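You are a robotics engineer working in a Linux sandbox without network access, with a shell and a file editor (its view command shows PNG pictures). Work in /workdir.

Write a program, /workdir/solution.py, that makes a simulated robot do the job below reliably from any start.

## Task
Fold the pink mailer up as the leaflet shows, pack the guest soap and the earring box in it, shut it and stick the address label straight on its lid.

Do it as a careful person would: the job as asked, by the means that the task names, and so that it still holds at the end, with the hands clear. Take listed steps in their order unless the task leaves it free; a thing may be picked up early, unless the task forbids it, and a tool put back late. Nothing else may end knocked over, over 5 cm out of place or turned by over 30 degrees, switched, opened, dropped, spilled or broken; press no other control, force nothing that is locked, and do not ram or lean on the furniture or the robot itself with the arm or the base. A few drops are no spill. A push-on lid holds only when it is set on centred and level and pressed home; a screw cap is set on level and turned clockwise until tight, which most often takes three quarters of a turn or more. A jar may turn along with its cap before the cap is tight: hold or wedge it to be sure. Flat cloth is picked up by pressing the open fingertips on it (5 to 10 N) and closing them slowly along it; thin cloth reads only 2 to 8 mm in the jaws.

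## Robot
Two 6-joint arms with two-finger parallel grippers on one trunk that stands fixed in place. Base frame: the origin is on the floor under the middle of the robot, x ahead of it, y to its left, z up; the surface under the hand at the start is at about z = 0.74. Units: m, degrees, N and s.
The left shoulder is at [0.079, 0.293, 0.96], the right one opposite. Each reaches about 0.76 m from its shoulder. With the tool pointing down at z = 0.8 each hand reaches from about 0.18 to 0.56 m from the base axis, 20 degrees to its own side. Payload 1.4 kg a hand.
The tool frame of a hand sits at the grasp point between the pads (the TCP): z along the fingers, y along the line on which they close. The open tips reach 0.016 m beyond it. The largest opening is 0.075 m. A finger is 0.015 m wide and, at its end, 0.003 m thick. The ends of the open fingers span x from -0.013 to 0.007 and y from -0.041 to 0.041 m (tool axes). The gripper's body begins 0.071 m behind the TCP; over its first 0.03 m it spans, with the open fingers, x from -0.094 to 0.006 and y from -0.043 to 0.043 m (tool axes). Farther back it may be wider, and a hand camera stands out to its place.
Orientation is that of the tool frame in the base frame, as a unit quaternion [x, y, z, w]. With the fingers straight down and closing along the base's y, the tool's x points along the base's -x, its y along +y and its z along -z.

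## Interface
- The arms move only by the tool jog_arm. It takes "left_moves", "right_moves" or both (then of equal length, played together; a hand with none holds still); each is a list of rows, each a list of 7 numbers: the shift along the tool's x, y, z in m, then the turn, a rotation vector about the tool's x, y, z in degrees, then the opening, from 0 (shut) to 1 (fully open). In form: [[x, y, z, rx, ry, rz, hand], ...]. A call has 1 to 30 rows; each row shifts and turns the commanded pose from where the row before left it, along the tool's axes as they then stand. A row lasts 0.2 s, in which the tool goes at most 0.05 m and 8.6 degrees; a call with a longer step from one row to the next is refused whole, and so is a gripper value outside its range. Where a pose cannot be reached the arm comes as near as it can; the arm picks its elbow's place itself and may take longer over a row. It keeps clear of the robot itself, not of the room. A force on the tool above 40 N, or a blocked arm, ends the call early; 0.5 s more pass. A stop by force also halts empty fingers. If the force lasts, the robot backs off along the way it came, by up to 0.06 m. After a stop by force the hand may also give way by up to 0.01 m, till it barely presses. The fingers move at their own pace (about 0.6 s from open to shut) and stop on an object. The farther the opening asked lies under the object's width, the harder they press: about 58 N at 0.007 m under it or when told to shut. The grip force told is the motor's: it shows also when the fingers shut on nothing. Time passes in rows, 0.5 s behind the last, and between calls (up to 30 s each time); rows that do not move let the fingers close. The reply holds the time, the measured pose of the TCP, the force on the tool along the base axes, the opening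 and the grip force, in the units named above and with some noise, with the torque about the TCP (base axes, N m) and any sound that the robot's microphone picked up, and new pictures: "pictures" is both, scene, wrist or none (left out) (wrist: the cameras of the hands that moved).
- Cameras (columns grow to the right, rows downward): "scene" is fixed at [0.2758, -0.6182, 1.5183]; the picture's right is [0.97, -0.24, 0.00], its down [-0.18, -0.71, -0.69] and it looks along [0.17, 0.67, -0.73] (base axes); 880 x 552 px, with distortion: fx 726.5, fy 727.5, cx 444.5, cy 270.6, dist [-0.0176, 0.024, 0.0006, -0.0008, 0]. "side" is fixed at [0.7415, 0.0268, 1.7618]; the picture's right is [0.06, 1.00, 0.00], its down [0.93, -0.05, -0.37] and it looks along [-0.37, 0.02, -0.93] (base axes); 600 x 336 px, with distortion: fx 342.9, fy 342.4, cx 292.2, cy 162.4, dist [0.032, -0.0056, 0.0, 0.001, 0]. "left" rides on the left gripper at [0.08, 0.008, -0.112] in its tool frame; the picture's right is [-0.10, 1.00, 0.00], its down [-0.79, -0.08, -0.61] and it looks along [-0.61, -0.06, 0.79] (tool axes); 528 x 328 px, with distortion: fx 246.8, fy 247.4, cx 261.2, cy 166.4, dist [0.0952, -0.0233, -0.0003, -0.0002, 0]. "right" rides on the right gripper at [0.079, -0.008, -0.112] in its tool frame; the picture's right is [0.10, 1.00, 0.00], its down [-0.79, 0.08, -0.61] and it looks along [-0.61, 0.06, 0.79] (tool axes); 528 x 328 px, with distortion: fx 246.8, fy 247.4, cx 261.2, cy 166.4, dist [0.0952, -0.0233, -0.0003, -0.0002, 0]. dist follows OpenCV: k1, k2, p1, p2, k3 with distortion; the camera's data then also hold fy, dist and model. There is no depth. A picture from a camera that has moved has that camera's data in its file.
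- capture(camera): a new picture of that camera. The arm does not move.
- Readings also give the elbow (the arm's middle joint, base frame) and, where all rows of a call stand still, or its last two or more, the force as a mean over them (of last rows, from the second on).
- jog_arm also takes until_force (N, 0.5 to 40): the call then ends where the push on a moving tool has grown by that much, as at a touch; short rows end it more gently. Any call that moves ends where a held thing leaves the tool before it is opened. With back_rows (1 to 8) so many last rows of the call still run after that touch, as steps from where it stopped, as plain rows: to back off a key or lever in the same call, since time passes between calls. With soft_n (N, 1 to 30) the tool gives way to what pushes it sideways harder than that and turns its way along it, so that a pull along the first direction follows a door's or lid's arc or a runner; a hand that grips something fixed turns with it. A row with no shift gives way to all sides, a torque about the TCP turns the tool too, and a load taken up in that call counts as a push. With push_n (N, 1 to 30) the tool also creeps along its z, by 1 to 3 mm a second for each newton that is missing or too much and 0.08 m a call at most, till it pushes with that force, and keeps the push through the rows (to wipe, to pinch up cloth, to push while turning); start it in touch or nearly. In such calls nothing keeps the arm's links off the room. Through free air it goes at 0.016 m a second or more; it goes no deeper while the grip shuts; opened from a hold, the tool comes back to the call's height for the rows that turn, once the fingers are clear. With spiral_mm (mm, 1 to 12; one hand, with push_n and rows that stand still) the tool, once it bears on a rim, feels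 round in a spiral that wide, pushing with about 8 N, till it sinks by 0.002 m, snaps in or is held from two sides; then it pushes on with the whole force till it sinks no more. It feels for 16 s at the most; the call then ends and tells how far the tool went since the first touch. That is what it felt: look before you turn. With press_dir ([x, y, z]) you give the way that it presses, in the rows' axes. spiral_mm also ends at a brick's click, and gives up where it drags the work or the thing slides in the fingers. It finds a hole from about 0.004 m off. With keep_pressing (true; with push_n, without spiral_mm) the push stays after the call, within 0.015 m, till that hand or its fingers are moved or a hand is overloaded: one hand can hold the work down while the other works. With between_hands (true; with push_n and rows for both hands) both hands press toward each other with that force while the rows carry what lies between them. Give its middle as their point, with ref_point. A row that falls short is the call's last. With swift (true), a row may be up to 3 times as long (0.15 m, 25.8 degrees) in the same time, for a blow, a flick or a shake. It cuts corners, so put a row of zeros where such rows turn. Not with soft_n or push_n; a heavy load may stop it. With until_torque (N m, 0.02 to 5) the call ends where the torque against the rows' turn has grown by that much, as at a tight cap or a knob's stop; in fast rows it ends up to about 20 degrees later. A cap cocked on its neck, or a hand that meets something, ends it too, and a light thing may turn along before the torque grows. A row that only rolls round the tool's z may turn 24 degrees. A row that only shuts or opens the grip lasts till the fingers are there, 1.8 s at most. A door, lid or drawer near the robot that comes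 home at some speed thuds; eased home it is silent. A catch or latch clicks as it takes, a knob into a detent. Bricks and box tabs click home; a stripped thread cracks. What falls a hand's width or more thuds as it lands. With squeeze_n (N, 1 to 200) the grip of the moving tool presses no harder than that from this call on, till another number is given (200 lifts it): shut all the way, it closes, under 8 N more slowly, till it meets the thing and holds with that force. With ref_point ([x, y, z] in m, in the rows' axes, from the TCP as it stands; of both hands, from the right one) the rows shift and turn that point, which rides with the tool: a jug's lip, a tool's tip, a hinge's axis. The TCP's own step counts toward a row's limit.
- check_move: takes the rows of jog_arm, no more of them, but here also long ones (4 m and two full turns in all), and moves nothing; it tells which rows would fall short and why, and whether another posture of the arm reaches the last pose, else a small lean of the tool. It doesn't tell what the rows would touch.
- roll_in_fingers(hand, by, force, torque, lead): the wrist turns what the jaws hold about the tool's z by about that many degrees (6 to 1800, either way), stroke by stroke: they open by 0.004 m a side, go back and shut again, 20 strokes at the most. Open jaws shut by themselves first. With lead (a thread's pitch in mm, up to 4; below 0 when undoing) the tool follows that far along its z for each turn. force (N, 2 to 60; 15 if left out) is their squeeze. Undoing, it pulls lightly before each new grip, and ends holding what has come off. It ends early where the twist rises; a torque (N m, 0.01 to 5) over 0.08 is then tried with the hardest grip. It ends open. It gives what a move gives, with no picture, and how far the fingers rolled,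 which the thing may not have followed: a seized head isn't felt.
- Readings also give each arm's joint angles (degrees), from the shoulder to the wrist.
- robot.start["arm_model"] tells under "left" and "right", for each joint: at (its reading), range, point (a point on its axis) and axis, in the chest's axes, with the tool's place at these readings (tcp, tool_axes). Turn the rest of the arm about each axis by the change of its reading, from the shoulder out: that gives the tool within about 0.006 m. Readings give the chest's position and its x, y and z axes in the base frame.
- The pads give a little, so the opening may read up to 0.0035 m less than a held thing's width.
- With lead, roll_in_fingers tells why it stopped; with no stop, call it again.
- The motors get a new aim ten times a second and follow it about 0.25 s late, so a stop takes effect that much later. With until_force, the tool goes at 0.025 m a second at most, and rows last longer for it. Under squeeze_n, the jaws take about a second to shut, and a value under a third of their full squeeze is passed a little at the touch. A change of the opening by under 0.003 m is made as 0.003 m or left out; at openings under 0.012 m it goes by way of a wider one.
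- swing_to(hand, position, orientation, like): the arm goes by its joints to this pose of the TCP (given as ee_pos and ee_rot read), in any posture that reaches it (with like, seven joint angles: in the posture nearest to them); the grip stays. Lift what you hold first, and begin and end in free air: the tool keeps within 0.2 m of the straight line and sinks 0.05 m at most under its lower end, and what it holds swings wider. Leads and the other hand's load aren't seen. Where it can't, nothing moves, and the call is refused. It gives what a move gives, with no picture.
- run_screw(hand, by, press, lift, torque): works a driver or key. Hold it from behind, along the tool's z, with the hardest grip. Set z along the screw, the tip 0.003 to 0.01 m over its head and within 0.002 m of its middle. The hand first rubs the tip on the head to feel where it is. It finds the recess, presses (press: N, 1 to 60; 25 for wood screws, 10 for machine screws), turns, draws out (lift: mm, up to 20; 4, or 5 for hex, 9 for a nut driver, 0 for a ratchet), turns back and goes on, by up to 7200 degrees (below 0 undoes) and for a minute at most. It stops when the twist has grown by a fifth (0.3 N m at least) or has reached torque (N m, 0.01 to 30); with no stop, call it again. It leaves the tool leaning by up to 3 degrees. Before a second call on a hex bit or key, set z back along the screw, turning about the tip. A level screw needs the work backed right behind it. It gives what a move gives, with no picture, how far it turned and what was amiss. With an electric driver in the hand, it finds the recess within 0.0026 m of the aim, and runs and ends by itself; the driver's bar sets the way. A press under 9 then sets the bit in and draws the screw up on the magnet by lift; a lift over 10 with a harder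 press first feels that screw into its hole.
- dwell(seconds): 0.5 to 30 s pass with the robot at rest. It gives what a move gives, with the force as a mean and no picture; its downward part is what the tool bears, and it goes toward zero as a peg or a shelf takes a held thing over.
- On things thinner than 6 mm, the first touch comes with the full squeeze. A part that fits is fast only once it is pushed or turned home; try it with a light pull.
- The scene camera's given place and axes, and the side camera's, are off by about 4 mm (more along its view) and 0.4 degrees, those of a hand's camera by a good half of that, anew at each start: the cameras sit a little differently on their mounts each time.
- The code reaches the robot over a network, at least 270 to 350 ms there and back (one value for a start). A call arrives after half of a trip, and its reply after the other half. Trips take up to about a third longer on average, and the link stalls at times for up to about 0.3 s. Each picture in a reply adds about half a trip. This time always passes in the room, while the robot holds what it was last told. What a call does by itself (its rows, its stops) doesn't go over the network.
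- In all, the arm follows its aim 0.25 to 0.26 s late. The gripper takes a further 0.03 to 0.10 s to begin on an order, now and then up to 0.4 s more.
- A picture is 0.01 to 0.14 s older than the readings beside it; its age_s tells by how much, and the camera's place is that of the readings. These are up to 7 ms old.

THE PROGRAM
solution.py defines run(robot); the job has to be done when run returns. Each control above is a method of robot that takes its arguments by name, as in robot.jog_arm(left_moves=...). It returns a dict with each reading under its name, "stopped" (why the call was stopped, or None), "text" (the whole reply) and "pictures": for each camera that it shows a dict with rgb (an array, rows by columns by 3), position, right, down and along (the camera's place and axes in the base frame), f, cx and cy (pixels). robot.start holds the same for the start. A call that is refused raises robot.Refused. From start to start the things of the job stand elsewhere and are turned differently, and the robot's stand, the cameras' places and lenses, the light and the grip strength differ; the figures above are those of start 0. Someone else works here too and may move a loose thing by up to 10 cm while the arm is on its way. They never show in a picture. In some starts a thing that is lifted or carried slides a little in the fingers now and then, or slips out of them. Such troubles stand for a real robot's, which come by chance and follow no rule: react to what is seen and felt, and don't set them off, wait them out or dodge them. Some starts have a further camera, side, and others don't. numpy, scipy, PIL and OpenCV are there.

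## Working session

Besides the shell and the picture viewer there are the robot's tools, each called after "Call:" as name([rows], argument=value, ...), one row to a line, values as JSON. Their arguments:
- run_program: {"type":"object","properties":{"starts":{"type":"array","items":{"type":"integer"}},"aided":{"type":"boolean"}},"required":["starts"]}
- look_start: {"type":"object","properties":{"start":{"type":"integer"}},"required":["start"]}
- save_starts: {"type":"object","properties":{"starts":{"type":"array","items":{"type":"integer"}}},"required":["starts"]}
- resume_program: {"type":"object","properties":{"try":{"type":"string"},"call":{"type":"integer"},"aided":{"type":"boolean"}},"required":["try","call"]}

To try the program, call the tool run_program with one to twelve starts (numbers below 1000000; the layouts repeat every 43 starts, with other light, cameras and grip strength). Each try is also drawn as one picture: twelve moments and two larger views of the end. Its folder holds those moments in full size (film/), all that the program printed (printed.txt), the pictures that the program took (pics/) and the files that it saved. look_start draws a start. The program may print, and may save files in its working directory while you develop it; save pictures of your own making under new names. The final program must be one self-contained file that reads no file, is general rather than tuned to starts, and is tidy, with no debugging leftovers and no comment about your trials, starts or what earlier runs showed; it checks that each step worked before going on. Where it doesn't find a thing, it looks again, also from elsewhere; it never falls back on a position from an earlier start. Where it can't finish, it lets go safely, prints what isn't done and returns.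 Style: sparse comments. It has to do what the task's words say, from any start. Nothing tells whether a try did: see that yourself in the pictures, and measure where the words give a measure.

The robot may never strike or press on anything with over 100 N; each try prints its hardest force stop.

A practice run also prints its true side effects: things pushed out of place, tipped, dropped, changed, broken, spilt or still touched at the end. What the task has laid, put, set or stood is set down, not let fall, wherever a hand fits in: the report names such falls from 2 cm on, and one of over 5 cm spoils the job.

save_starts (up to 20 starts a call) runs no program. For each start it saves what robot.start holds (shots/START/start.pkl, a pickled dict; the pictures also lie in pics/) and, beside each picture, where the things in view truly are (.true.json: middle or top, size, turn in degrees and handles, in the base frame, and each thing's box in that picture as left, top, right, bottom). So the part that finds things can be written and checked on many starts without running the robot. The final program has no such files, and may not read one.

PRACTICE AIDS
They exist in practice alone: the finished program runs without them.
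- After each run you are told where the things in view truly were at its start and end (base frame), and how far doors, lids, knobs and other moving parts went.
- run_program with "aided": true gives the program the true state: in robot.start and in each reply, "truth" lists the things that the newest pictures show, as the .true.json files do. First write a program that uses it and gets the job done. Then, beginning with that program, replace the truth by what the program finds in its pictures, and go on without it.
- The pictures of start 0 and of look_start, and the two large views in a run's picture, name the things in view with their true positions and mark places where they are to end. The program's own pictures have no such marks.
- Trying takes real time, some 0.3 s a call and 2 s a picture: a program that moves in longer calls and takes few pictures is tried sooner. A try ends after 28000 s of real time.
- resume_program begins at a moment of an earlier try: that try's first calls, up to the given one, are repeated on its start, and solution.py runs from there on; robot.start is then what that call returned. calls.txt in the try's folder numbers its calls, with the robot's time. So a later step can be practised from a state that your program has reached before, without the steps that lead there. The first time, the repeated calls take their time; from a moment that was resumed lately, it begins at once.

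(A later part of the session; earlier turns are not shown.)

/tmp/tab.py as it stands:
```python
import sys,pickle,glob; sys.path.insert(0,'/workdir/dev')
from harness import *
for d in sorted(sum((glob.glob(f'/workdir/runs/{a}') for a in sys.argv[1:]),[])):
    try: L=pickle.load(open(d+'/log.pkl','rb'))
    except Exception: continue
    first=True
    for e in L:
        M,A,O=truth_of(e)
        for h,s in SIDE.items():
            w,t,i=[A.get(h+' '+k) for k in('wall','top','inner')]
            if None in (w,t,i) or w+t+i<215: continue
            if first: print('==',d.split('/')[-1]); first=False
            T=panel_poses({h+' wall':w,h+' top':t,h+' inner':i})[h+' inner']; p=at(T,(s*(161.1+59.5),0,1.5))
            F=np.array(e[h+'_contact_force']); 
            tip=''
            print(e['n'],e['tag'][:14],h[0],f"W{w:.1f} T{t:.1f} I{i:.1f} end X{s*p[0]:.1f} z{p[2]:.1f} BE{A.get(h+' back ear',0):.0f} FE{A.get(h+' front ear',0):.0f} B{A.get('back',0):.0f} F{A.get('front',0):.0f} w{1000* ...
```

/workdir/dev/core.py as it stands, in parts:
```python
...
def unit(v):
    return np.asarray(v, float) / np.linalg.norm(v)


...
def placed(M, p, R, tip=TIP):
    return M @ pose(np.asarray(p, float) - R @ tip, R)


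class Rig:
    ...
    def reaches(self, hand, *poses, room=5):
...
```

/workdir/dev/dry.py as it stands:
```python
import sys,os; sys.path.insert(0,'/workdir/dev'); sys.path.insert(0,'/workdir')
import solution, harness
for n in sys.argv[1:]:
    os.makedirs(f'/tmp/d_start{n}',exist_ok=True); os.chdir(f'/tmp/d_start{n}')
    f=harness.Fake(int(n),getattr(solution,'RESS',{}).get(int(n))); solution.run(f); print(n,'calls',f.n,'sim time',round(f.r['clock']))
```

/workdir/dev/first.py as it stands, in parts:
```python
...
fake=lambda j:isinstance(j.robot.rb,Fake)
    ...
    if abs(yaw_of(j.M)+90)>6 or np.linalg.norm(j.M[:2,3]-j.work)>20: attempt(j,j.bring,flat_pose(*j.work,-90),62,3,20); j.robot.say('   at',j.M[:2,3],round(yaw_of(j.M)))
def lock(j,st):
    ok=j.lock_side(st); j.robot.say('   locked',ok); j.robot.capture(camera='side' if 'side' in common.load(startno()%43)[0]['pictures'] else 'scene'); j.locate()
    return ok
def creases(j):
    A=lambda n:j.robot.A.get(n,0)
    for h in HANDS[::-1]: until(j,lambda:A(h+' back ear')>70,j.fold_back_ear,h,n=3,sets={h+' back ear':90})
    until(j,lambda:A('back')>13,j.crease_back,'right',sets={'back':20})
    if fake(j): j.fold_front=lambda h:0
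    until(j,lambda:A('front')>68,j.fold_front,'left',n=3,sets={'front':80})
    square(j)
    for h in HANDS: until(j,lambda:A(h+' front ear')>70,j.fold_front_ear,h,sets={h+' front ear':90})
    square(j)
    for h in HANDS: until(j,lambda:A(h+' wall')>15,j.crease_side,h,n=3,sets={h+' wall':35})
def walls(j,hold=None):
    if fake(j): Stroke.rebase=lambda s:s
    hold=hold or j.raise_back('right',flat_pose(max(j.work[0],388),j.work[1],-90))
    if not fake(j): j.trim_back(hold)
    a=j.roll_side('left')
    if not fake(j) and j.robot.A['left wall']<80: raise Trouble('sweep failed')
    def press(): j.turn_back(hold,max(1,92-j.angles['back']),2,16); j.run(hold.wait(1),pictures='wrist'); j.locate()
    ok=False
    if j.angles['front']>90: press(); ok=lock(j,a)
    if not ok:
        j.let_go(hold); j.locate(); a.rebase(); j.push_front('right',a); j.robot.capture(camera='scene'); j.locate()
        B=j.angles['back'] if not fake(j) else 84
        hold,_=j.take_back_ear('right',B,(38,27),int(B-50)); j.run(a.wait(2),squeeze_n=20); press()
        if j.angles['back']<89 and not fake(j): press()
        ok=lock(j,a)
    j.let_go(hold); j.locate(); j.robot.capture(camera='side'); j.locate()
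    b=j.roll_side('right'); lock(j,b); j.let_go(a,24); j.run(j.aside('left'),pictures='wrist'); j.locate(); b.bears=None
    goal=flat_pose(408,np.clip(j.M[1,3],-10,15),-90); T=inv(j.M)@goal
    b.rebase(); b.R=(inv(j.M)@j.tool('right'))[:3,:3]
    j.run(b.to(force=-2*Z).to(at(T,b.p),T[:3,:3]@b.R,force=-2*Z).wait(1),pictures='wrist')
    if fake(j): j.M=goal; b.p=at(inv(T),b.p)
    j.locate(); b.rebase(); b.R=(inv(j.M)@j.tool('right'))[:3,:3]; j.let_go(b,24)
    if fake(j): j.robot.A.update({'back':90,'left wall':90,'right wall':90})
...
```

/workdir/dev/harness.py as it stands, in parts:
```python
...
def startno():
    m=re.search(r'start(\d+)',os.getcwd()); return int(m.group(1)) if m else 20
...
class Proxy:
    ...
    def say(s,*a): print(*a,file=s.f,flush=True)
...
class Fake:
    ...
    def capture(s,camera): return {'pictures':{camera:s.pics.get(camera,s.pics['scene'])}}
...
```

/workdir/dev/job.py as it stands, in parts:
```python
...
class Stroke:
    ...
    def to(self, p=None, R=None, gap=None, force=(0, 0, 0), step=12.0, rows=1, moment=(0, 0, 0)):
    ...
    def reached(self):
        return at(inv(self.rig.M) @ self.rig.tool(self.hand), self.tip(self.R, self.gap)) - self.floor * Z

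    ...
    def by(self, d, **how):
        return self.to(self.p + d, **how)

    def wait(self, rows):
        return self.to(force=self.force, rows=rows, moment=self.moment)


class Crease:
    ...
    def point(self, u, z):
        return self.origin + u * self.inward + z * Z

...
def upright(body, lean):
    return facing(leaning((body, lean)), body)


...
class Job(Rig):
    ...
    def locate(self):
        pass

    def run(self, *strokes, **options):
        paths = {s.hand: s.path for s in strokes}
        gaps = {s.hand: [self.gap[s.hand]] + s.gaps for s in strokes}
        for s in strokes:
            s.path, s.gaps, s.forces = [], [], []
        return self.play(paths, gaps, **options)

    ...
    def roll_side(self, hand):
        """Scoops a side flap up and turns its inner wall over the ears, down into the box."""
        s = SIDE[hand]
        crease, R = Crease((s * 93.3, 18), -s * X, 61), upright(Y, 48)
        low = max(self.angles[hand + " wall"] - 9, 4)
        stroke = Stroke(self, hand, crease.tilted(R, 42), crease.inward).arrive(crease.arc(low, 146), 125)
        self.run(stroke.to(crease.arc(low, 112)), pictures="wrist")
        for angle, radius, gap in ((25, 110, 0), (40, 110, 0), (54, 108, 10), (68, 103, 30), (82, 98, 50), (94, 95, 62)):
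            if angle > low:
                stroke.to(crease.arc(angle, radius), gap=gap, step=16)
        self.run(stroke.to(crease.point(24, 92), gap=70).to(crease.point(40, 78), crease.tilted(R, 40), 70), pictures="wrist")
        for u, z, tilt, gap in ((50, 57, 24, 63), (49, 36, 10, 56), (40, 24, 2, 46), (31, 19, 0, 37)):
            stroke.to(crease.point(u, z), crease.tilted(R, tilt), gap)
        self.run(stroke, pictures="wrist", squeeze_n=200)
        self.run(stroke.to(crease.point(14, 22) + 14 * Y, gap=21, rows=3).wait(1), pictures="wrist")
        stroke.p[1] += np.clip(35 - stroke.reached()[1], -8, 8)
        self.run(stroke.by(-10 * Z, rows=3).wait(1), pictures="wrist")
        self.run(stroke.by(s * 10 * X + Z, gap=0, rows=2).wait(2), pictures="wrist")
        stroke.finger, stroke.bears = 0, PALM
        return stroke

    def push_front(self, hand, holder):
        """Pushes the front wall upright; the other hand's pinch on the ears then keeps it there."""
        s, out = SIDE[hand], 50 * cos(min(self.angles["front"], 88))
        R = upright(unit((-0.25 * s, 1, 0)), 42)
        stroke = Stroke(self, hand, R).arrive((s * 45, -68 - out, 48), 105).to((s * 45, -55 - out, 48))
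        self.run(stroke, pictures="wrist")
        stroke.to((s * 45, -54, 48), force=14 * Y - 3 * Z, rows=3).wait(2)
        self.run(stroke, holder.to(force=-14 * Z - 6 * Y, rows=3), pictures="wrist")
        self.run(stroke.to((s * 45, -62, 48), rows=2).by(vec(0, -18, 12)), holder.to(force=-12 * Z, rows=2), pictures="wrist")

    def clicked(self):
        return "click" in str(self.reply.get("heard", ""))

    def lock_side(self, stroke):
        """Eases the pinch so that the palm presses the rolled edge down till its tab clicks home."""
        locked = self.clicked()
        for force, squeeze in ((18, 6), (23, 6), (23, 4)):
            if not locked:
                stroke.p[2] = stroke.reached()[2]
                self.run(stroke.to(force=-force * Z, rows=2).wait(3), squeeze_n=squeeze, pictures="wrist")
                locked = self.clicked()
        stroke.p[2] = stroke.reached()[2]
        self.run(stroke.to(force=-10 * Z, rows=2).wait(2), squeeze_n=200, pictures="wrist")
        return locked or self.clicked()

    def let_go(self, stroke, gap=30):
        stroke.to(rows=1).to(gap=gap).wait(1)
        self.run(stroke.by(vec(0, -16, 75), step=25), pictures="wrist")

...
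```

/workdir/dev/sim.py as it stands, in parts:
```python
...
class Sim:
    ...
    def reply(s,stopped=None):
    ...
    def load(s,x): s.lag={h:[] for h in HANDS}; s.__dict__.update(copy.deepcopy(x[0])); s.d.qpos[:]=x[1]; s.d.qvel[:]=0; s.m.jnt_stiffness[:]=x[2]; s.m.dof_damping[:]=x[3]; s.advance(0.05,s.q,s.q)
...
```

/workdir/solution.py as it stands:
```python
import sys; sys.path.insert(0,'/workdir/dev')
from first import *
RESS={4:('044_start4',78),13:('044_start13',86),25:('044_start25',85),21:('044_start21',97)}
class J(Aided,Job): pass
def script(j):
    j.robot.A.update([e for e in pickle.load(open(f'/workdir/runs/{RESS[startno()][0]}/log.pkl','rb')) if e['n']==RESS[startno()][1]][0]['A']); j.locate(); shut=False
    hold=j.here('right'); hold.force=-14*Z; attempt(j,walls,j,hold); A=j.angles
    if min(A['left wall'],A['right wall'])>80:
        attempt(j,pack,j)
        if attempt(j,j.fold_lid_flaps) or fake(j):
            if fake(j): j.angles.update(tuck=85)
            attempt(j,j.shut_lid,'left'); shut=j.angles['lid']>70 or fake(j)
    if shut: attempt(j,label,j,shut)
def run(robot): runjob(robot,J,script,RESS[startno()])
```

```bash
cd /workdir; cat dev/sim.py; python - <<'E'
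import pickle,numpy as np
L=pickle.load(open('runs/049_start4/log.pkl','rb'))
for e in L:
    if e['n'] in (85,92,95,96,107,108,109):
        k=e['kw']; print(e['n'],{a:(np.round(np.array(b)[:,6],3).tolist() if 'moves' in a else b) for a,b in k.items()}); print('   ',e['text'][:700].replace('\n',' | '))
E
```

```text
"dev only: rough local stand-in (own MuJoCo model) for trying motions quickly"
import sys; sys.path.insert(0,'/workdir/dev')
from core import *
import mujoco, common, copy
LONG={'front':'front wall','back':'back wall','lid':'lid','tuck':'tuck flap'}
for h in HANDS:
    for a,b in (('front ear','front ear'),('back ear','back ear'),('lid wing','wing'),('outer wall','wall'),('wall top','top'),('inner wall','inner')): LONG[f'{h} {b}']=f'{h} {a}'
S=lambda v:' '.join(f'{x:.7g}' for x in np.ravel(v))
quat=lambda R:Rotation.from_matrix(R).as_quat()[[3,0,1,2]]
KPM=0.0065; SAT=float(__import__('os').environ.get('SAT',12))
K=vec(270,400,300,17,14,9); PHI=vec(.05,.2,.1,.6,.6,.7)
def prism(shape,z0,z1): return np.array([(x,y,z) for x,y in shape for z in (z0,z1)])/1000
class Sim:
    class Refused(Exception): pass
    links=0
    def trace(s,names,calls):
        for n in names: print(n,' '.join(f'{np.degrees(q[s.hq[s.names.index(n)]]):.0f}' for c,t,q in s.frames if c in calls))
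    clearance=staticmethod(lambda *a:(999,))
    def __init__(s,start=20,M=None,seed=0,err=0.0,keep=0.55,mu=1.3,mucard=0.35,tc=0.006,errors=None,things=None,angles=None,impratio=10,noslip=0,low=0,spin=0.01,pics=False):
        st,TR=common.load(start); s.rng=rng=np.random.default_rng(seed); s.st=st; s.keep=keep; s.pics=pics
        class R: start=st
        rig=Rig(R); s.arms=rig.arms; s.aim=dict(rig.aim); s.q={h:s.arms[h].solve(s.aim[h],rig.joints(h)) for h in HANDS}
        s.err=errors or {h:rng.normal(size=6)*err*vec(.4,.3,.3,1,1,1) for h in HANDS}
        t=TR['pink mailer']; M=flat_pose(1000*t['centre'][0],1000*t['centre'][1],t['yaw']) if M is None else M
        A=[];W=[];ACT=[]
        def mesh(n,V): A.append(f'<mesh name="{n}" vertex="{S(V)}"/>'); return f'type="mesh" mesh="{n}"'
        def panel(name,origin):
            par,pt,ax,shape=PANELS[name]; o=np.zeros(2) if par is None else np.array(pt,float); sh=np.array(shape,float); sh[:,0]=np.clip(sh[:,0],-220,220); sh[:,1]*=.985 if 'top' in name else 1
            area=cv2.contourArea(sh.astype(np.float32))*1e-6; n=name.replace(' ','_')
            if par is None: x=f'<body name="base" pos="{S(at(M,(0,0,1.5))/1000)}" quat="{S(quat(M[:3,:3]))}"><freejoint/>'
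            else:
                d=(sh-o)@np.cross(Z,ax)[:2]; L=np.ptp(sh[abs(d)<.01]@ax[:2]); k=KPM*L*(0.5 if 'inner' in name or 'top' in name else 1)
                x=f'<body name="{n}" pos="{S(np.r_[o-origin,0]/1000)}"><joint name="{n}" axis="{S(ax)}" range="{low} 172" stiffness="{k}" damping="{k*0.01}" armature="2e-5" solreflimit="0.004 1"/>'
            G=mesh(n,prism(sh-o,-1.5,1.5)) if par else 'type="box" size=".0933 .0515 .0015"'
            x+=f'<geom name="{n}" {G} mass="{area*0.45}" friction="{mucard}" rgba=".9 .6 .7 1" contype="1" conaffinity="7"/>'
            return x+''.join(panel(c,o) for c in PANELS if PANELS[c][0]==name)+'</body>'
        W.append(panel('base',np.zeros(2)))
        s.things=things or {n:flat_pose(1000*TR[n]['centre'][0],1000*TR[n]['centre'][1],TR[n]['yaw']) for n in ('guest soap','earring box')}
        for n,size,m,c in (('guest soap',(35,22.5,9),.06,'.9 .8 .3 1'),('earring box',(25,25,9),.02,'.2 .6 .6 1')):
            T=s.things[n]; W.append(f'<body name="{n}" pos="{S(at(T,(0,0,9))/1000)}" quat="{S(quat(T[:3,:3]))}"><freejoint/><geom name="{n}" type="box" size="{S(vec(*size)/1000)}" mass="{m}" friction="0.5" rgba="{c}" contype="1" conaffinity="7"/></body>')
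        for h in HANDS:
            arm=s.arms[h]; x='';last=np.zeros(3); P=arm.points
            for i in range(6):
                x+=f'<body gravcomp="1" pos="{S((P[i]-last)/1000)}"><joint name="{h}{i}" axis="{S(arm.axes[i])}" ref="{arm.home[i]}" armature="{(.2,.2,.1,.01,.005,.003)[i]}" damping="{K[i]*0.08}" frictionloss="{K[i]*np.radians(PHI[i])}" solreffriction="0.004 1" solimpfriction="0.99 0.999 0.001"/><inertial pos="0 0 0" mass="{(.5,1,1,.6,.4,.3)[i]}" diaginertia=".001 .001 .001"/>'; last=P[i]
                if 1<=i<5: x+=f'<geom name="{h} link{i}" type="capsule" fromto="0 0 0 {S((P[i+1]-P[i])/1000)}" size="0.036" class="arm" group="1"/>'
                ACT.append(f'<position joint="{h}{i}" kp="{K[i]}"/>')
            x+=f'<body name="{h}" gravcomp="1" pos="{S((arm.tool[:3,3]-last)/1000)}" quat="{S(quat(arm.tool[:3,:3]))}"><inertial pos="-.04 0 -.1" mass=".5" diaginertia=".001 .001 .001"/>'
            x+=f'<geom name="{h} palm" type="box" pos="-.044 0 -.086" size=".05 .043 .015" class="arm"/><geom name="{h} motor" type="cylinder" pos="-.043 0 -.134" size=".033 .033" class="arm"/><geom name="{h} cam" type="box" pos=".088 0 -.126" size=".014 .02 .012" class="arm"/><geom name="{h} stalk" type="capsule" fromto="0 0 -.125 .075 0 -.128" size=".007" class="arm"/>'
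            for k,sg in enumerate((1,-1)):
                x+=f'<body gravcomp="1"><joint name="{h}f{k}" type="slide" axis="0 {sg} 0" range="0 0.0375" armature="0.3" damping="100"/><inertial pos="0 0 -.03" mass=".05" diaginertia="1e-4 1e-4 1e-4"/>'
                for m,secs in enumerate((((16,-6,5.5,3),(11,-10,7,3.4),(0,-18,7,4.6),(-10,-24.5,7.5,6.4)),((-10,-24.5,7.5,6.4),(-71,-65,8,28)))):
                    V=[(xx,sg*y,z) for z,a,b,t in secs for xx in (a,b) for y in (0,t)]
                    x+=f'<geom name="{h} finger{k}{m}" {mesh(f"{h}{k}{m}",np.array(V)/1000)} class="arm"/>'
                x+='</body>'; ACT.append(f'<position joint="{h}f{k}" kp="16000" forcerange="-58 58"/>')
            W.append(x+'</body>'*7)
        EQ=''.join(f'<joint joint1="{h}f0" joint2="{h}f1" solref="0.004 1"/>' for h in HANDS)
        xml=f'''<mujoco><option timestep="0.001" integrator="implicitfast" cone="elliptic" impratio="{impratio}" noslip_iterations="{noslip}"><flag multiccd="enable"/></option>
<default><geom solref="{tc} 1" solimp="0.95 0.99 0.001"/><default class="arm"><geom contype="2" conaffinity="0" condim="4" friction="{mu} {spin}" rgba=".25 .25 .28 1" mass="0"/></default></default>
<asset>{''.join(A)}</asset><worldbody><geom name="table" type="plane" pos="0 0 .74" size="2 2 1" friction="0.35" contype="4" conaffinity="3" rgba=".8 .65 .4 1"/>{''.join(W)}</worldbody><equality>{EQ}</equality><actuator>{''.join(ACT)}</actuator></mujoco>'''
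        s.m=m=mujoco.MjModel.from_xml_string(xml); s.d=d=mujoco.MjData(m)
        s.names=[n for n in PANELS if n!='base']; s.hq=np.array([m.joint(n.replace(' ','_')).qposadr[0] for n in s.names]); s.hj=np.array([m.joint(n.replace(' ','_')).id for n in s.names]); s.rest=np.zeros(len(s.names))
        s.jq={h:np.array([m.joint(f'{h}{i}').qposadr[0] for i in range(6)]) for h in HANDS}; s.fq={h:m.joint(h+'f0').qposadr[0] for h in HANDS}
        s.lag={h:[] for h in HANDS}; s.gap={h:75. for h in HANDS}; s.gaim=dict(s.gap); s.squeeze={h:58 for h in HANDS}; s.latched=set(); s.sounds=[]; s.frames=[]; s.film=None; s.hits={}; s.peak=0
        for h in HANDS: d.qpos[s.jq[h]]=np.radians(s.q[h]+s.err[h]); d.qpos[s.fq[h]:s.fq[h]+2]=.0375
        for n,a in (angles or {}).items(): i=s.names.index(n); s.rest[i]=a; d.qpos[s.hq[i]]=np.radians(a)
        s.advance(0.3,s.q,s.q); s.start={**st,**s.reply()}; s.start['pictures']={}
    def advance(s,dur,q0,q1):
        m,d=s.m,s.d; n=int(round(dur/0.01))
        for i in range(n):
            for k,h in enumerate(HANDS):
                s.lag[h].append(q0[h]+(q1[h]-q0[h])*(i+1)/n); s.lag[h]=s.lag[h][-12:]; d.ctrl[8*k:8*k+6]=np.radians(s.lag[h][0]+s.err[h]); s.gap[h]+=np.clip(s.gaim[h]-s.gap[h],-1.25,1.25); d.ctrl[8*k+6:8*k+8]=(s.gap[h]-(3 if s.gaim[h]==0 else 0))/2000
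            a=np.degrees(d.qpos[s.hq]); m.qpos_spring[s.hq]=np.radians(a-SAT*np.tanh((a-s.rest)/SAT)); mujoco.mj_step(m,d,10); a=np.degrees(d.qpos[s.hq])
            free=np.array([n.split()[0] not in s.latched or n.split()[-1] not in('wall','top','inner') for n in s.names]) if s.latched else True
            s.rest=np.where(free,np.minimum(np.maximum(s.rest,np.where(a>9,s.keep*(a-9),-99)),a+9),s.rest)
            if i%5==0:
                for h in HANDS:
                    I=[s.names.index(f'{h} {x}') for x in('wall','top','inner')]
                    if h not in s.latched and a[I[0]]>80 and a[I].sum()>255:
                        x=at(panel_poses(dict(zip(s.names,a)))[h+' inner'],(SIDE[h]*221,0,1.5))
                        if abs(x[0])>85 and x[2]<6: s.latched.add(h); s.rest[I]=90; m.jnt_stiffness[s.hj[I]]*=20; m.dof_damping[m.jnt_dofadr[s.hj[I]]]*=40; m.dof_armature[m.jnt_dofadr[s.hj[I]]]=3e-4; s.sounds.append('click')
                for c in d.contact[:d.ncon] if s.film is not None else ():
                    a,b=sorted((m.geom(c.geom1).name,m.geom(c.geom2).name),key=lambda n:' ' not in n or not n.startswith(HANDS))
                    if a.startswith(HANDS) and ' ' in a: s.hits[(a.rstrip('01') if 'link' in a else a[:-1] if 'finger' in a else a,b)]=1
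        if s.film is not None: s.frames.append((len(s.film),d.time,d.qpos.copy()))
    def force(s,h):
        m,d=s.m,s.d; F=np.zeros(3); f=np.zeros(6)
        for i,c in enumerate(d.contact[:d.ncon]):
            for g,sg in ((c.geom1,-1),(c.geom2,1)):
                if m.geom(g).name.startswith(h+' '): mujoco.mj_contactForce(m,d,i,f); F+=sg*c.frame.reshape(3,3).T@f[:3]
        return F
    def body(s,n): b=s.d.body(n); return pose(b.xpos*1000,b.xmat.reshape(3,3))
    def mailer(s): return s.body('base')@pose((0,0,-1.5))
    def angles(s): return dict(zip(s.names,np.degrees(s.d.qpos[s.hq])))
    def reply(s,stopped=None):
        r=dict(clock=s.d.time,stopped=stopped,pictures={},text='')
        for h in HANDS:
            q=np.degrees(s.d.qpos[s.jq[h]])-s.err[h]; T=s.arms[h].forward(q)
            r.update({h+'_ee_pos':T[:3,3]/1000,h+'_ee_rot':Rotation.from_matrix(T[:3,:3]).as_quat(),h+'_joint angles':np.insert(q,2,0),h+'_contact_force':s.force(h),h+'_moment':np.zeros(3),h+'_width':2*s.d.qpos[s.fq[h]]})
        info=lambda n,T:dict(name=n,centre=T[:3,3]/1000,yaw=yaw_of(T),tilt=int(np.degrees(np.arccos(min(1,T[2,2])))))
        r['truth']=[info('pink mailer',s.body('base'))]+[info(n,s.body(n)) for n in s.things]+[dict(name='pink mailer '+LONG[n],now=a) for n,a in s.angles().items()]
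        if s.sounds: r['heard']=' '.join(s.sounds); s.sounds=[]
        if s.hits: r['hits']=' '.join(sorted(f"{a[0]}.{a.split()[1].replace('finger','f')}>{''.join(w[0] for w in b.split('_')).upper()+'g'*('wing' in b) if '_' in b else b[:5]}" for a,b in s.hits)); s.hits={}
        return r
    def jog_arm(s,left_moves=None,right_moves=None,pictures='none',squeeze_n=None):
        rows={h:v for h,v in zip(HANDS,(left_moves,right_moves)) if v}; n=len(next(iter(rows.values()))); assert 0<n<=30
        if s.film is not None: s.film.append(n)
        for h in rows:
            if squeeze_n: k=8*HANDS.index(h); s.m.actuator_forcerange[k+6:k+8]=vec(-1,1)*min(squeeze_n,58)
        s.advance(0.2,s.q,s.q); short=None; near=(999,)
        for i in range(n):
            q=dict(s.q)
            for h,v in rows.items():
                row=np.array(v[i]); assert np.linalg.norm(row[:3])<=0.05 and np.linalg.norm(row[3:6])<=8.6,row
                s.aim[h]=s.aim[h]@nudge(row[:6]*[1000,1000,1000,1,1,1]); s.gaim[h]=row[6]*75
                try: q[h]=s.arms[h].joints_for(s.aim[h],q[h],-0.3)
                except Unreachable: short=f'{h} row {i+1}'
            s.advance(0.2,s.q,q); s.q=q; near=min(near,s.clearance(s.arms,q,s.gap)+(i,)); s.peak=max(s.peak,*(np.linalg.norm(s.force(h)) for h in rows))
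        s.advance(0.45,s.q,s.q); r=s.reply(); s.advance(0.2,s.q,s.q)
        if short: r['out of reach']=short
        if s.peak>38: r['hits']=r.get('hits','')+f' FORCE {s.peak:.0f}'
        if near[0]<32: r['hits']=r.get('hits','')+f' NEAR {near}'
        s.peak=0
        return r
    def swing_to(s,**k): return s.reply()
    def dwell(s,seconds): s.advance(seconds,s.q,s.q); return s.reply()
    def save(s): return copy.deepcopy({k:getattr(s,k) for k in('aim','q','rest','gap','gaim','latched')}),s.d.qpos.copy(),s.m.jnt_stiffness.copy(),s.m.dof_damping.copy()
    def load(s,x): s.lag={h:[] for h in HANDS}; s.__dict__.update(copy.deepcopy(x[0])); s.d.qpos[:]=x[1]; s.d.qvel[:]=0; s.m.jnt_stiffness[:]=x[2]; s.m.dof_damping[:]=x[3]; s.advance(0.05,s.q,s.q)
    def rays(s,eye,V):
        n=len(V); g=np.zeros(n,np.int32); t=np.zeros(n); N=np.zeros(3*n)
        mujoco.mj_multiRay(s.m,s.d,eye/1000,V.ravel(),np.array([1,s.links,0,0,0,0],np.uint8),1,-1,g,t,N,n,10.); N=N.reshape(-1,3)
        return g,t,s.m.geom_rgba[g,:3]*(0.62+0.38*N@unit((-.3,.45,.8)))[:,None]*(g>=0)[:,None]
    def shot(s,M,target,frm,span=260,w=300,hh=225,dist=900):
        eye=at(M,np.array(target)+dist*unit(frm)); z=unit(at(M,target)-eye); x=unit(np.cross(z,Z)); y=np.cross(z,x)
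        u,v=np.meshgrid(np.arange(w)-w/2,np.arange(hh)-hh/2); V=z+(u[...,None]*x+v[...,None]*y)*span/w/dist
        g,t,c=s.rays(eye,V.reshape(-1,3)); im=(c.reshape(hh,w,3)*255).astype(np.uint8); g=g.reshape(hh,w)
        im[:-1,:-1][(g[:-1,:-1]!=g[1:,:-1])|(g[:-1,:-1]!=g[:-1,1:])]//=2
        return im
    def sheet(s,M,calls,target,frm,count=15,span=260,name='out/a.png'):
        F=[f for f in s.frames if f[0] in calls]; F=[F[i] for i in sorted(set(np.linspace(0,len(F)-1,count).round().astype(int)))]; keep=s.d.qpos.copy(); ims=[]
        for c,t,q in F:
            s.d.qpos[:]=q; mujoco.mj_kinematics(s.m,s.d); im=s.shot(M,target,frm,span); cv2.putText(im,f'{c} {t:.1f}',(4,14),0,.45,(255,255,0),1); ims.append(im)
        s.d.qpos[:]=keep; mujoco.mj_forward(s.m,s.d); W=5 if len(ims)>12 else 4; ims+=[ims[0]*0]*(-len(ims)%W)
        common.save('/workdir/'+name,np.vstack([np.hstack(ims[i:i+W]) for i in range(0,len(ims),W)]))
85 {'left_moves': [0.28, 0.14, 0.0, 0.0, 0.0], 'pictures': 'wrist'}
    clock: 285.0 | left_ee_pos: [0.4558, 0.1158, 0.7632] | left_ee_rot: [0.034, 0.918, -0.007, 0.395] | left_contact_force: [3.1, -1.0, 7.6] | left_mean force: [2.99, -0.37, 8.12] | left_moment: [0.19, 1.8, 0.15] | left_width: 0.0086 | left_grasp_force: 43.8 | left_joint angles: [30.5, 34.6, 0.0, 127.1, -24.9, 109.5, 18.4] | left_elbow: [0.206, 0.214, 1.1769] | right_ee_pos: [0.4382, -0.0655, 0.7894] | right_ee_rot: [0.02, 0.943, -0.016, 0.33] | right_contact_force: [-1.7, -1.7, 14.1] | right_mean force: [-2.27, -0.55, 13.81] | right_moment: [0.18, -0.34, -0.06] | right_width: 0.002 | right_grasp_force: 59.9 | right_joint angles: [37.9, 33.8, 0.0, 112.1, 3.4, 114.6, 33.5] | right_elbow: [0.192, -0.198, 1.1791] | left joints allow a 
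92 {'left_moves': [0.0, 0.0, 0.0], 'pictures': 'none', 'squeeze_n': 20}
    clock: 302.6 | left_ee_pos: [0.4578, 0.1182, 0.762] | left_ee_rot: [0.03, 0.919, -0.005, 0.392] | left_contact_force: [-4.7, 3.1, 10.1] | left_mean force: [-5.23, 2.99, 10.23] | left_moment: [-0.2, -0.22, -0.15] | left_width: 0.0085 | left_grasp_force: 42.7 | left_joint angles: [30.1, 34.9, 0.0, 126.5, -24.1, 109.5, 18.7] | left_elbow: [0.2081, 0.2141, 1.177] | right_ee_pos: [0.4577, -0.0652, 0.7983] | right_ee_rot: [0.01, 0.967, -0.007, 0.255] | right_contact_force: [0.2, -0.2, 0.2] | right_mean force: [-0.01, 0.31, 0.51] | right_moment: [0.06, 0.15, -0.01] | right_width: 0.002 | right_grasp_force: 60.1 | right_joint angles: [33.9, 38.1, 0.0, 98.3, 19.0, 106.8, 31.3] | right_elbow: [0.2119, -0.198, 1.168] | left joints allow a 
95 {'left_moves': [0.0, 0.0, 0.0, 0.0, 0.0, 0.0], 'pictures': 'wrist', 'squeeze_n': 6}
    clock: 310.0 | left_ee_pos: [0.4569, 0.1181, 0.7612] | left_ee_rot: [0.03, 0.92, -0.004, 0.391] | left_contact_force: [-0.8, 1.4, 16.5] | left_mean force: [-0.8, 1.3, 15.86] | left_moment: [-0.14, 0.69, -0.18] | left_width: 0.0085 | left_grasp_force: 43.0 | left_joint angles: [30.2, 35.0, 0.0, 126.5, -24.0, 109.6, 18.8] | left_elbow: [0.2078, 0.2141, 1.1759] | right_ee_pos: [0.4427, -0.0619, 0.7847] | right_ee_rot: [0.006, 0.898, -0.009, 0.441] | right_contact_force: [4.1, -1.1, 15.6] | right_mean force: [3.62, -1.19, 15.68] | right_moment: [-0.14, 0.51, -0.01] | right_width: 0.002 | right_grasp_force: 59.7 | right_joint angles: [41.0, 34.2, 0.0, 123.3, -21.1, 122.4, 28.6] | right_elbow: [0.1869, -0.189, 1.1779] | left joints al
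96 {'left_moves': [0.0, 0.0, 0.0, 0.0, 0.0, 0.0], 'pictures': 'wrist', 'squeeze_n': 6}
    clock: 312.3 | left_ee_pos: [0.4559, 0.1191, 0.759] | left_ee_rot: [0.031, 0.921, -0.002, 0.388] | left_contact_force: [-7.9, 4.6, 26.9] | left_mean force: [-5.81, 3.37, 26.94] | left_moment: [-0.39, 0.88, -0.26] | left_width: 0.0085 | left_grasp_force: 42.6 | left_joint angles: [30.1, 35.3, 0.0, 126.4, -23.9, 109.5, 18.7] | left_elbow: [0.2089, 0.2132, 1.175] | right_ee_pos: [0.443, -0.0618, 0.7847] | right_ee_rot: [0.007, 0.897, -0.009, 0.441] | right_contact_force: [3.5, -0.9, 14.2] | right_mean force: [4.53, -1.05, 14.67] | right_moment: [-0.1, 0.41, 0.03] | right_width: 0.002 | right_grasp_force: 59.9 | right_joint angles: [41.0, 34.3, 0.0, 123.3, -21.2, 122.5, 28.6] | right_elbow: [0.1869, -0.189, 1.1779] | left joints all
107 {'right_moves': [0.28, 0.14, 0.0, 0.0, 0.0], 'pictures': 'wrist'}
    clock: 340.4 | left_ee_pos: [0.4603, 0.1174, 0.76] | left_ee_rot: [0.032, 0.92, -0.002, 0.392] | left_contact_force: [-5.9, 3.2, 30.9] | left_mean force: [-7.06, 3.89, 30.34] | left_moment: [-0.21, 2.44, -0.04] | left_width: 0.0085 | left_grasp_force: 43.7 | left_joint angles: [30.1, 35.7, 0.0, 125.7, -24.1, 109.6, 18.4] | left_elbow: [0.2101, 0.2129, 1.174] | right_ee_pos: [0.4563, -0.0635, 0.7648] | right_ee_rot: [0.013, 0.917, -0.015, 0.399] | right_contact_force: [-4.8, -3.7, 11.3] | right_mean force: [-5.17, -3.95, 10.35] | right_moment: [0.52, 0.49, 0.19] | right_width: 0.0085 | right_grasp_force: 46.2 | right_joint angles: [38.5, 38.9, 0.0, 116.4, -14.2, 119.0, 29.6] | right_elbow: [0.2049, -0.184, 1.165] | right joints a
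108 {'right_moves': [0.0, 0.0, 0.0, 0.0, 0.0, 0.0], 'pictures': 'wrist', 'squeeze_n': 6}
    clock: 342.6 | left_ee_pos: [0.4603, 0.1174, 0.7603] | left_ee_rot: [0.032, 0.919, -0.003, 0.393] | left_contact_force: [-5.7, 2.9, 29.4] | left_mean force: [-6.17, 4.1, 29.67] | left_moment: [-0.26, 2.45, -0.21] | left_width: 0.0085 | left_grasp_force: 43.8 | left_joint angles: [30.1, 35.7, 0.0, 125.7, -24.1, 109.6, 18.4] | left_elbow: [0.2101, 0.2129, 1.174] | right_ee_pos: [0.454, -0.0631, 0.7628] | right_ee_rot: [0.013, 0.917, -0.015, 0.398] | right_contact_force: [-3.6, -5.1, 22.7] | right_mean force: [-2.88, -3.38, 21.88] | right_moment: [0.44, 1.57, 0.16] | right_width: 0.0091 | right_grasp_force: 9.7 | right_joint angles: [38.7, 39.1, 0.0, 116.6, -14.3, 119.1, 29.9] | right_elbow: [0.206, -0.183, 1.165] | right joints al
109 {'right_moves': [0.0, 0.0, 0.0, 0.0, 0.0, 0.0], 'pictures': 'wrist', 'squeeze_n': 6}
    clock: 344.9 | left_ee_pos: [0.4604, 0.1173, 0.7604] | left_ee_rot: [0.031, 0.919, -0.003, 0.393] | left_contact_force: [-5.4, 2.8, 29.6] | left_mean force: [-5.51, 3.38, 29.37] | left_moment: [-0.17, 2.64, -0.14] | left_width: 0.0085 | left_grasp_force: 43.4 | left_joint angles: [30.1, 35.7, 0.0, 125.7, -24.1, 109.6, 18.4] | left_elbow: [0.211, 0.213, 1.1741] | right_ee_pos: [0.4538, -0.0657, 0.7599] | right_ee_rot: [0.013, 0.919, -0.017, 0.395] | right_contact_force: [-3.6, -0.7, 26.7] | right_mean force: [-3.7, -2.28, 27.48] | right_moment: [0.32, 1.71, 0.03] | right_width: 0.0091 | right_grasp_force: 9.7 | right_joint angles: [38.4, 39.4, 0.0, 116.7, -14.3, 118.9, 29.9] | right_elbow: [0.2069, -0.1831, 1.164] | right joints 
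```

```bash
cd /workdir; python /tmp/tab.py '047_*' '048_*' | cut -c1-130 | grep -v "roll_side:39\|roll_side:400" | head -70; python - <<'E'
import pickle,numpy as np
L=pickle.load(open('runs/049_start4/log.pkl','rb'))
for e in L:
    if e['n'] in (95,108):
        print(e['n'],e['text'][700:].replace('\n',' | ')[:900]); print([k for k in e])
E
```

```text
== 047_start4
82 roll_side:403 l W89.1 T72.0 I76.3 end X55.8 z14.6 BE93 FE91 B0 F0 w35.7 g1 Fz3 
83 roll_side:404 l W89.9 T68.8 I111.2 end X87.0 z5.5 BE90 FE90 B0 F0 w8.5 g56 Fz2 
84 roll_side:406 l W90.0 T69.1 I110.9 end X86.9 z5.4 BE90 FE90 B0 F0 w8.5 g57 Fz12 
85 let_go:438 l W90.3 T68.5 I111.6 end X87.1 z5.5 BE90 FE90 B87 F0 w8.5 g56 Fz10 
86 push_front:414 l W90.3 T68.3 I111.7 end X87.0 z5.5 BE90 FE90 B87 F81 w8.4 g56 Fz10 
87 push_front:417 l W90.3 T67.5 I112.5 end X87.0 z5.6 BE90 FE90 B83 F91 w8.5 g57 Fz12 
88 push_front:417 l W90.3 T67.2 I112.8 end X87.0 z5.6 BE90 FE90 B83 F91 w8.7 g58 Fz13 
89 push_front:418 l W90.1 T66.3 I113.6 end X87.0 z5.7 BE90 FE90 B82 F91 w8.4 g56 Fz8 
90 walls:44 l W90.1 T66.3 I113.7 end X87.1 z5.7 BE90 FE90 B82 F91 w8.4 g56 Fz8 
93 roll_side:403 l W90.3 T66.2 I113.7 end X87.0 z5.7 BE90 FE90 B81 F0 w8.3 g55 Fz8 
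93 roll_side:403 r W90.1 T68.5 I78.1 end X54.2 z15.3 BE90 FE95 B81 F0 w36.7 g1 Fz2 
94 roll_side:404 l W90.3 T66.1 I113.8 end X87.0 z5.7 BE90 FE90 B0 F0 w8.3 g55 Fz8 
94 roll_side:404 r W90.1 T67.6 I112.4 end X87.0 z5.6 BE90 FE90 B0 F0 w8.4 g60 Fz-0 
95 roll_side:406 l W90.3 T66.0 I114.0 end X87.1 z5.7 BE90 FE90 B0 F0 w8.3 g55 Fz8 
95 roll_side:406 r W90.1 T67.0 I113.0 end X87.0 z5.6 BE90 FE90 B0 F0 w8.3 g59 Fz8 
96 lock_side:428 l W90.3 T65.9 I114.0 end X87.0 z5.7 BE90 FE90 B0 F0 w8.3 g55 Fz8 
96 lock_side:428 r W90.2 T66.8 I113.1 end X86.9 z5.7 BE90 FE90 B0 F0 w9.2 g5 Fz8 
97 lock_side:428 l W90.3 T65.7 I114.2 end X87.0 z5.8 BE90 FE90 B81 F0 w8.3 g55 Fz7 
97 lock_side:428 r W90.3 T69.9 I110.2 end X87.0 z5.3 BE90 FE90 B81 F0 w9.2 g6 Fz22 
98 lock_side:428 l W90.3 T65.6 I114.3 end X87.0 z5.8 BE90 FE90 B81 F0 w8.3 g55 Fz8 
98 lock_side:428 r W90.4 T69.9 I110.2 end X87.0 z5.3 BE90 FE90 B81 F0 w8.4 g60 Fz21 
99 lock_side:428 l W90.3 T65.6 I114.3 end X87.0 z5.8 BE90 FE90 B81 F0 w8.3 g55 Fz8 
99 lock_side:428 r W90.0 T71.6 I108.5 end X87.0 z5.1 BE90 FE90 B81 F0 w9.1 g10 Fz22 
100 lock_side:428 l W90.3 T65.5 I114.4 end X87.0 z5.8 BE90 FE90 B81 F0 w8.3 g55 Fz7 
100 lock_side:428 r W90.0 T72.5 I107.7 end X87.0 z5.0 BE90 FE90 B81 F0 w9.1 g10 Fz27 
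101 lock_side:433 l W90.3 T65.5 I114.4 end X87.0 z5.8 BE90 FE90 B82 F0 w8.3 g55 Fz7 
101 lock_side:433 r W90.3 T72.8 I107.4 end X87.0 z5.0 BE90 FE90 B82 F0 w8.4 g60 Fz24 
102 lock:26 l W90.3 T65.5 I114.4 end X87.0 z5.8 BE90 FE90 B82 F0 w8.3 g55 Fz7 
102 lock:26 r W90.3 T72.8 I107.4 end X87.0 z5.0 BE90 FE90 B82 F0 w8.4 g60 Fz24 
103 lock_side:428 l W90.3 T65.5 I114.3 end X86.9 z5.8 BE90 FE90 B82 F0 w9.0 g10 Fz11 
103 lock_side:428 r W90.3 T72.9 I107.3 end X87.0 z5.0 BE90 FE90 B82 F0 w8.4 g61 Fz24 
104 lock_side:428 l W90.3 T65.9 I114.0 end X87.0 z5.7 BE90 FE90 B82 F0 w9.0 g10 Fz13 
104 lock_side:428 r W90.3 T73.0 I107.2 end X87.0 z5.0 BE90 FE90 B82 F0 w8.4 g60 Fz24 
105 lock_side:428 l W90.4 T66.2 I113.8 end X87.0 z5.7 BE90 FE90 B82 F0 w8.4 g60 Fz14 
105 lock_side:428 r W90.3 T73.1 I107.2 end X87.1 z4.9 BE90 FE90 B82 F0 w8.4 g60 Fz23 
106 lock_side:428 l W90.3 T66.5 I113.4 end X86.9 z5.7 BE90 FE90 B82 F0 w9.1 g10 Fz13 
106 lock_side:428 r W90.3 T73.2 I107.1 end X87.1 z4.9 BE90 FE90 B82 F0 w8.4 g60 Fz25 
107 lock_side:428 l W90.3 T68.3 I111.7 end X87.0 z5.5 BE90 FE90 B0 F0 w9.2 g5 Fz11 
107 lock_side:428 r W90.3 T73.2 I107.0 end X87.0 z4.9 BE90 FE90 B0 F0 w8.4 g60 Fz24 
108 lock_side:433 l W90.4 T68.7 I111.3 end X86.9 z5.4 BE90 FE90 B0 F0 w8.4 g60 Fz18 
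108 lock_side:433 r W90.3 T73.3 I107.0 end X87.1 z4.9 BE90 FE90 B0 F0 w8.4 g60 Fz23 
109 lock:26 l W90.4 T68.7 I111.3 end X86.9 z5.4 BE90 FE90 B0 F0 w8.4 g60 Fz18 
109 lock:26 r W90.3 T73.3 I106.9 end X87.0 z4.9 BE90 FE90 B0 F0 w8.4 g60 Fz23 
110 let_go:438 r W90.4 T73.4 I106.8 end X87.0 z4.9 BE90 FE90 B0 F0 w8.4 g60 Fz23 
111 walls:45 r W90.3 T73.5 I106.8 end X87.1 z4.9 BE90 FE90 B82 F91 w8.4 g60 Fz22 
112 walls:48 r W90.0 T73.3 I107.0 end X87.1 z5.0 BE90 FE90 B82 F91 w8.4 g60 Fz2 
113 let_go:438 r W89.8 T71.6 I107.3 end X85.7 z5.2 BE90 FE90 B81 F84 w23.9 g0 Fz-3 
114 clear:190 r W89.8 T71.6 I107.3 end X85.7 z5.2 BE0 FE90 B0 F0 w75.0 g0 Fz-2 
115 attempt:10 r W89.8 T71.6 I107.3 end X85.7 z5.2 BE0 FE90 B0 F0 w75.0 g0 Fz-2 
== 048_start4
82 roll_side:403 l W89.0 T72.5 I74.3 end X54.5 z15.4 BE93 FE91 B86 F0 w37.3 g0 Fz2 
83 roll_side:404 l W89.3 T65.7 I103.2 end X75.7 z7.1 BE89 FE89 B0 F0 w19.1 g1 Fz5 
84 roll_side:405 l W90.2 T65.1 I114.8 end X87.0 z5.8 BE90 FE90 B0 F0 w8.4 g52 Fz4 
85 let_go:436 l W90.2 T64.9 I115.0 end X87.0 z5.9 BE90 FE90 B86 F0 w8.3 g53 Fz2 
86 push_front:414 l W90.2 T64.8 I115.1 end X87.0 z5.9 BE90 FE90 B85 F81 w8.3 g52 Fz-0 
87 push_front:416 l W90.2 T64.4 I115.5 end X87.0 z5.9 BE90 FE90 B84 F91 w8.4 g52 Fz8 
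88 push_front:417 l W90.2 T64.3 I115.6 end X87.1 z5.9 BE90 FE90 B84 F91 w8.4 g52 Fz4 
89 walls:48 l W90.2 T64.3 I115.6 end X87.1 z5.9 BE90 FE90 B84 F91 w8.4 g52 Fz4 
90 take_back_ear: l W90.3 T64.2 I115.6 end X86.9 z5.9 BE90 FE90 B0 F0 w8.4 g53 Fz3 
91 walls:50 l W90.3 T64.3 I115.5 end X86.9 z5.9 BE90 FE90 B0 F0 w8.8 g20 Fz10 
92 press:44 l W90.4 T64.3 I115.5 end X86.9 z5.9 BE90 FE90 B0 F0 w8.8 g20 Fz10 
93 press:44 l W90.4 T64.3 I115.5 end X86.9 z5.9 BE90 FE90 B0 F0 w8.8 g20 Fz10 
94 lock_side:428 l W90.4 T64.8 I115.0 end X86.9 z5.9 BE90 FE90 B0 F0 w9.1 g8 Fz14 
95 lock_side:428 l W90.2 T66.4 I113.5 end X87.0 z5.7 BE90 FE90 B0 F0 w9.1 g8 Fz24 
96 lock_side:428 l W90.1 T68.3 I111.7 end X87.0 z5.5 BE90 FE90 B0 F0 w9.2 g8 Fz27 
97 lock_side:431 l W90.1 T68.6 I111.5 end X87.1 z5.5 BE90 FE90 B0 F0 w8.5 g60 Fz22 
98 lock:26 l W90.1 T68.6 I111.5 end X87.1 z5.5 BE90 FE90 B0 F0 w8.5 g60 Fz22 
99 let_go:436 l W90.1 T68.3 I111.8 end X87.1 z5.5 BE90 FE90 B91 F0 w8.4 g60 Fz19 
100 walls:53 l W90.0 T68.8 I111.2 end X87.0 z5.5 BE90 FE90 B91 F0 w9.1 g13 Fz21 
95 low a turn about the tool's z of: [140.0, -100.0] | chest position: [-0.0001, 0.0, 0.96] | chest axes: [[1.0, 0.0, 0.0004], [0.0, 1.0, 0.0], [-0.0004, 0.0, 1.0]]
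['stopped', 'text', 'clock', 'left_ee_pos', 'left_ee_rot', 'left_contact_force', 'left_mean force', 'left_moment', 'left_width', 'left_grasp_force', 'left_joint angles', 'left_elbow', 'right_ee_pos', 'right_ee_rot', 'right_contact_force', 'right_mean force', 'right_moment', 'right_width', 'right_grasp_force', 'right_joint angles', 'right_elbow', "left joints allow a turn about the tool's z of", 'chest position', 'chest axes', 'truth', 'pictures', 'n', 'tag', 'M', 'wall', 'kw', 'A']
108 low a turn about the tool's z of: [90.0, -150.0] | chest position: [-0.0006, 0.0001, 0.9599] | chest axes: [[1.0, 0.0, 0.0008], [0.0, 1.0, 0.0], [-0.0008, 0.0, 1.0]]
['stopped', 'text', 'clock', 'left_ee_pos', 'left_ee_rot', 'left_contact_force', 'left_mean force', 'left_moment', 'left_width', 'left_grasp_force', 'left_joint angles', 'left_elbow', 'right_ee_pos', 'right_ee_rot', 'right_contact_force', 'right_mean force', 'right_moment', 'right_width', 'right_grasp_force', 'right_joint angles', 'right_elbow', "right joints allow a turn about the tool's z of", 'chest position', 'chest axes', 'truth', 'pictures', 'n', 'tag', 'M', 'wall', 'kw', 'A']
```

```bash
cd /workdir; python - <<'E'
import re
s=open('dev/job.py').read()
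old=s[s.index("        self.run(stroke.to(crease.point(14, 22) + 14 * Y"):s.index("    def push_front")]
new='''        self.run(stroke.to(crease.point(16, 27), gap=23, rows=2).to(crease.point(4, 34), gap=0, rows=2).wait(3), pictures="wrist")
        stroke.finger = 0
        return stroke

'''
s=s.replace(old,new)
old=s[s.index("    def lock_side"):s.index("    def let_go")]
new='''    def grip_force(self, hand):
        return self.reply[hand + "_grasp_force"]

    def lock_side(self, stroke, squeeze=9, forces=(17, 23)):
        """Eases the pinch and strokes down, which draws the inner wall along till its tab clicks home."""
        locked = self.clicked()
        self.run(stroke.to(rows=1).by(0.2 * Z).wait(3), squeeze_n=squeeze, pictures="wrist")
        for force in forces:
            self.run(stroke.to(force=-force * Z, rows=4).wait(2), pictures="wrist")
            locked |= self.clicked()
        stroke.p[2] = stroke.reached()[2]
        self.run(stroke.to(force=-6 * Z, rows=2).wait(2), squeeze_n=200, pictures="wrist")
        return locked or self.clicked()

    def pinch_anew(self, stroke):
        stroke.to(rows=1).to(gap=17).wait(2).by(Z * (35 - stroke.p[2]), step=8).to(gap=0).wait(3)
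        self.run(stroke, squeeze_n=200, pictures="wrist")

'''
s=s.replace(old,new)
open('dev/job.py','w').write(s)
s=open('dev/first.py').read()
old=s[s.index("def lock(j,st):"):s.index("def creases")]
new='''def lock(j,st):
    for k,(sq,fs) in enumerate(((9,(17,23)),(14,(22,28)),(5,(14,20)))):
        if k: j.pinch_anew(st)
        ok=j.lock_side(st,sq,fs); j.robot.say('   locked',ok,sq); j.robot.capture(camera='side' if 'side' in common.load(startno()%43)[0]['pictures'] else 'scene'); j.locate()
        if ok or fake(j): break
    return ok
'''
s=s.replace(old,new)
s=s.replace("j.run(a.wait(2),squeeze_n=20); press()","press()")
open('dev/first.py','w').write(s)
E
export OMP_NUM_THREADS=1; python dev/dry.py 4 13 2>&1 | tail -20
```

```text
call 84 clearance (21, 'right', 'BASE', 4)
call 86 clearance (19, 'right', 'BASE', 3)
call 87 clearance (19, 'right', 'BASE', 0)
call 168 clearance (24, 'finger', 'body', 7)
call 169 clearance (31, 'finger', 'body', 0)
call 171 clearance (25, 'tip', 'body', 0)
call 172 clearance (31, 'finger', 'tip', 1)
4 calls 178 sim time 288
call 92 clearance (5, 'right', 'BASE', 3)
call 93 clearance (5, 'right', 'BASE', 0)
call 94 clearance (5, 'right', 'BASE', 0)
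call 95 clearance (8, 'right', 'BASE', 0)
call 184 clearance (17, 'j4', 'body', 3)
13 calls 186 sim time 292
```

```bash
cd /workdir; python - <<'E'
s=open('dev/job.py').read()
s=s.replace("""        R = upright(unit((-0.25 * s, 1, 0)), 42)
""","""        for lean in range(42, 15, -4):
            R = upright(unit((-0.25 * s, 1, 0)), lean)
            if self.reaches(hand, placed(self.M, (s * 45, -72 - out, 46), R)):
                break
""")
open('dev/job.py','w').write(s)
E
export OMP_NUM_THREADS=1; python dev/dry.py 4 13 2>&1 | tail -20
```

```text
call 168 clearance (24, 'finger', 'body', 7)
call 169 clearance (31, 'finger', 'body', 0)
call 171 clearance (25, 'tip', 'body', 0)
call 172 clearance (31, 'finger', 'tip', 1)
4 calls 178 sim time 288
call 92 clearance (26, 'j4', 'j4', 5)
call 184 clearance (17, 'j4', 'body', 3)
13 calls 186 sim time 292
```

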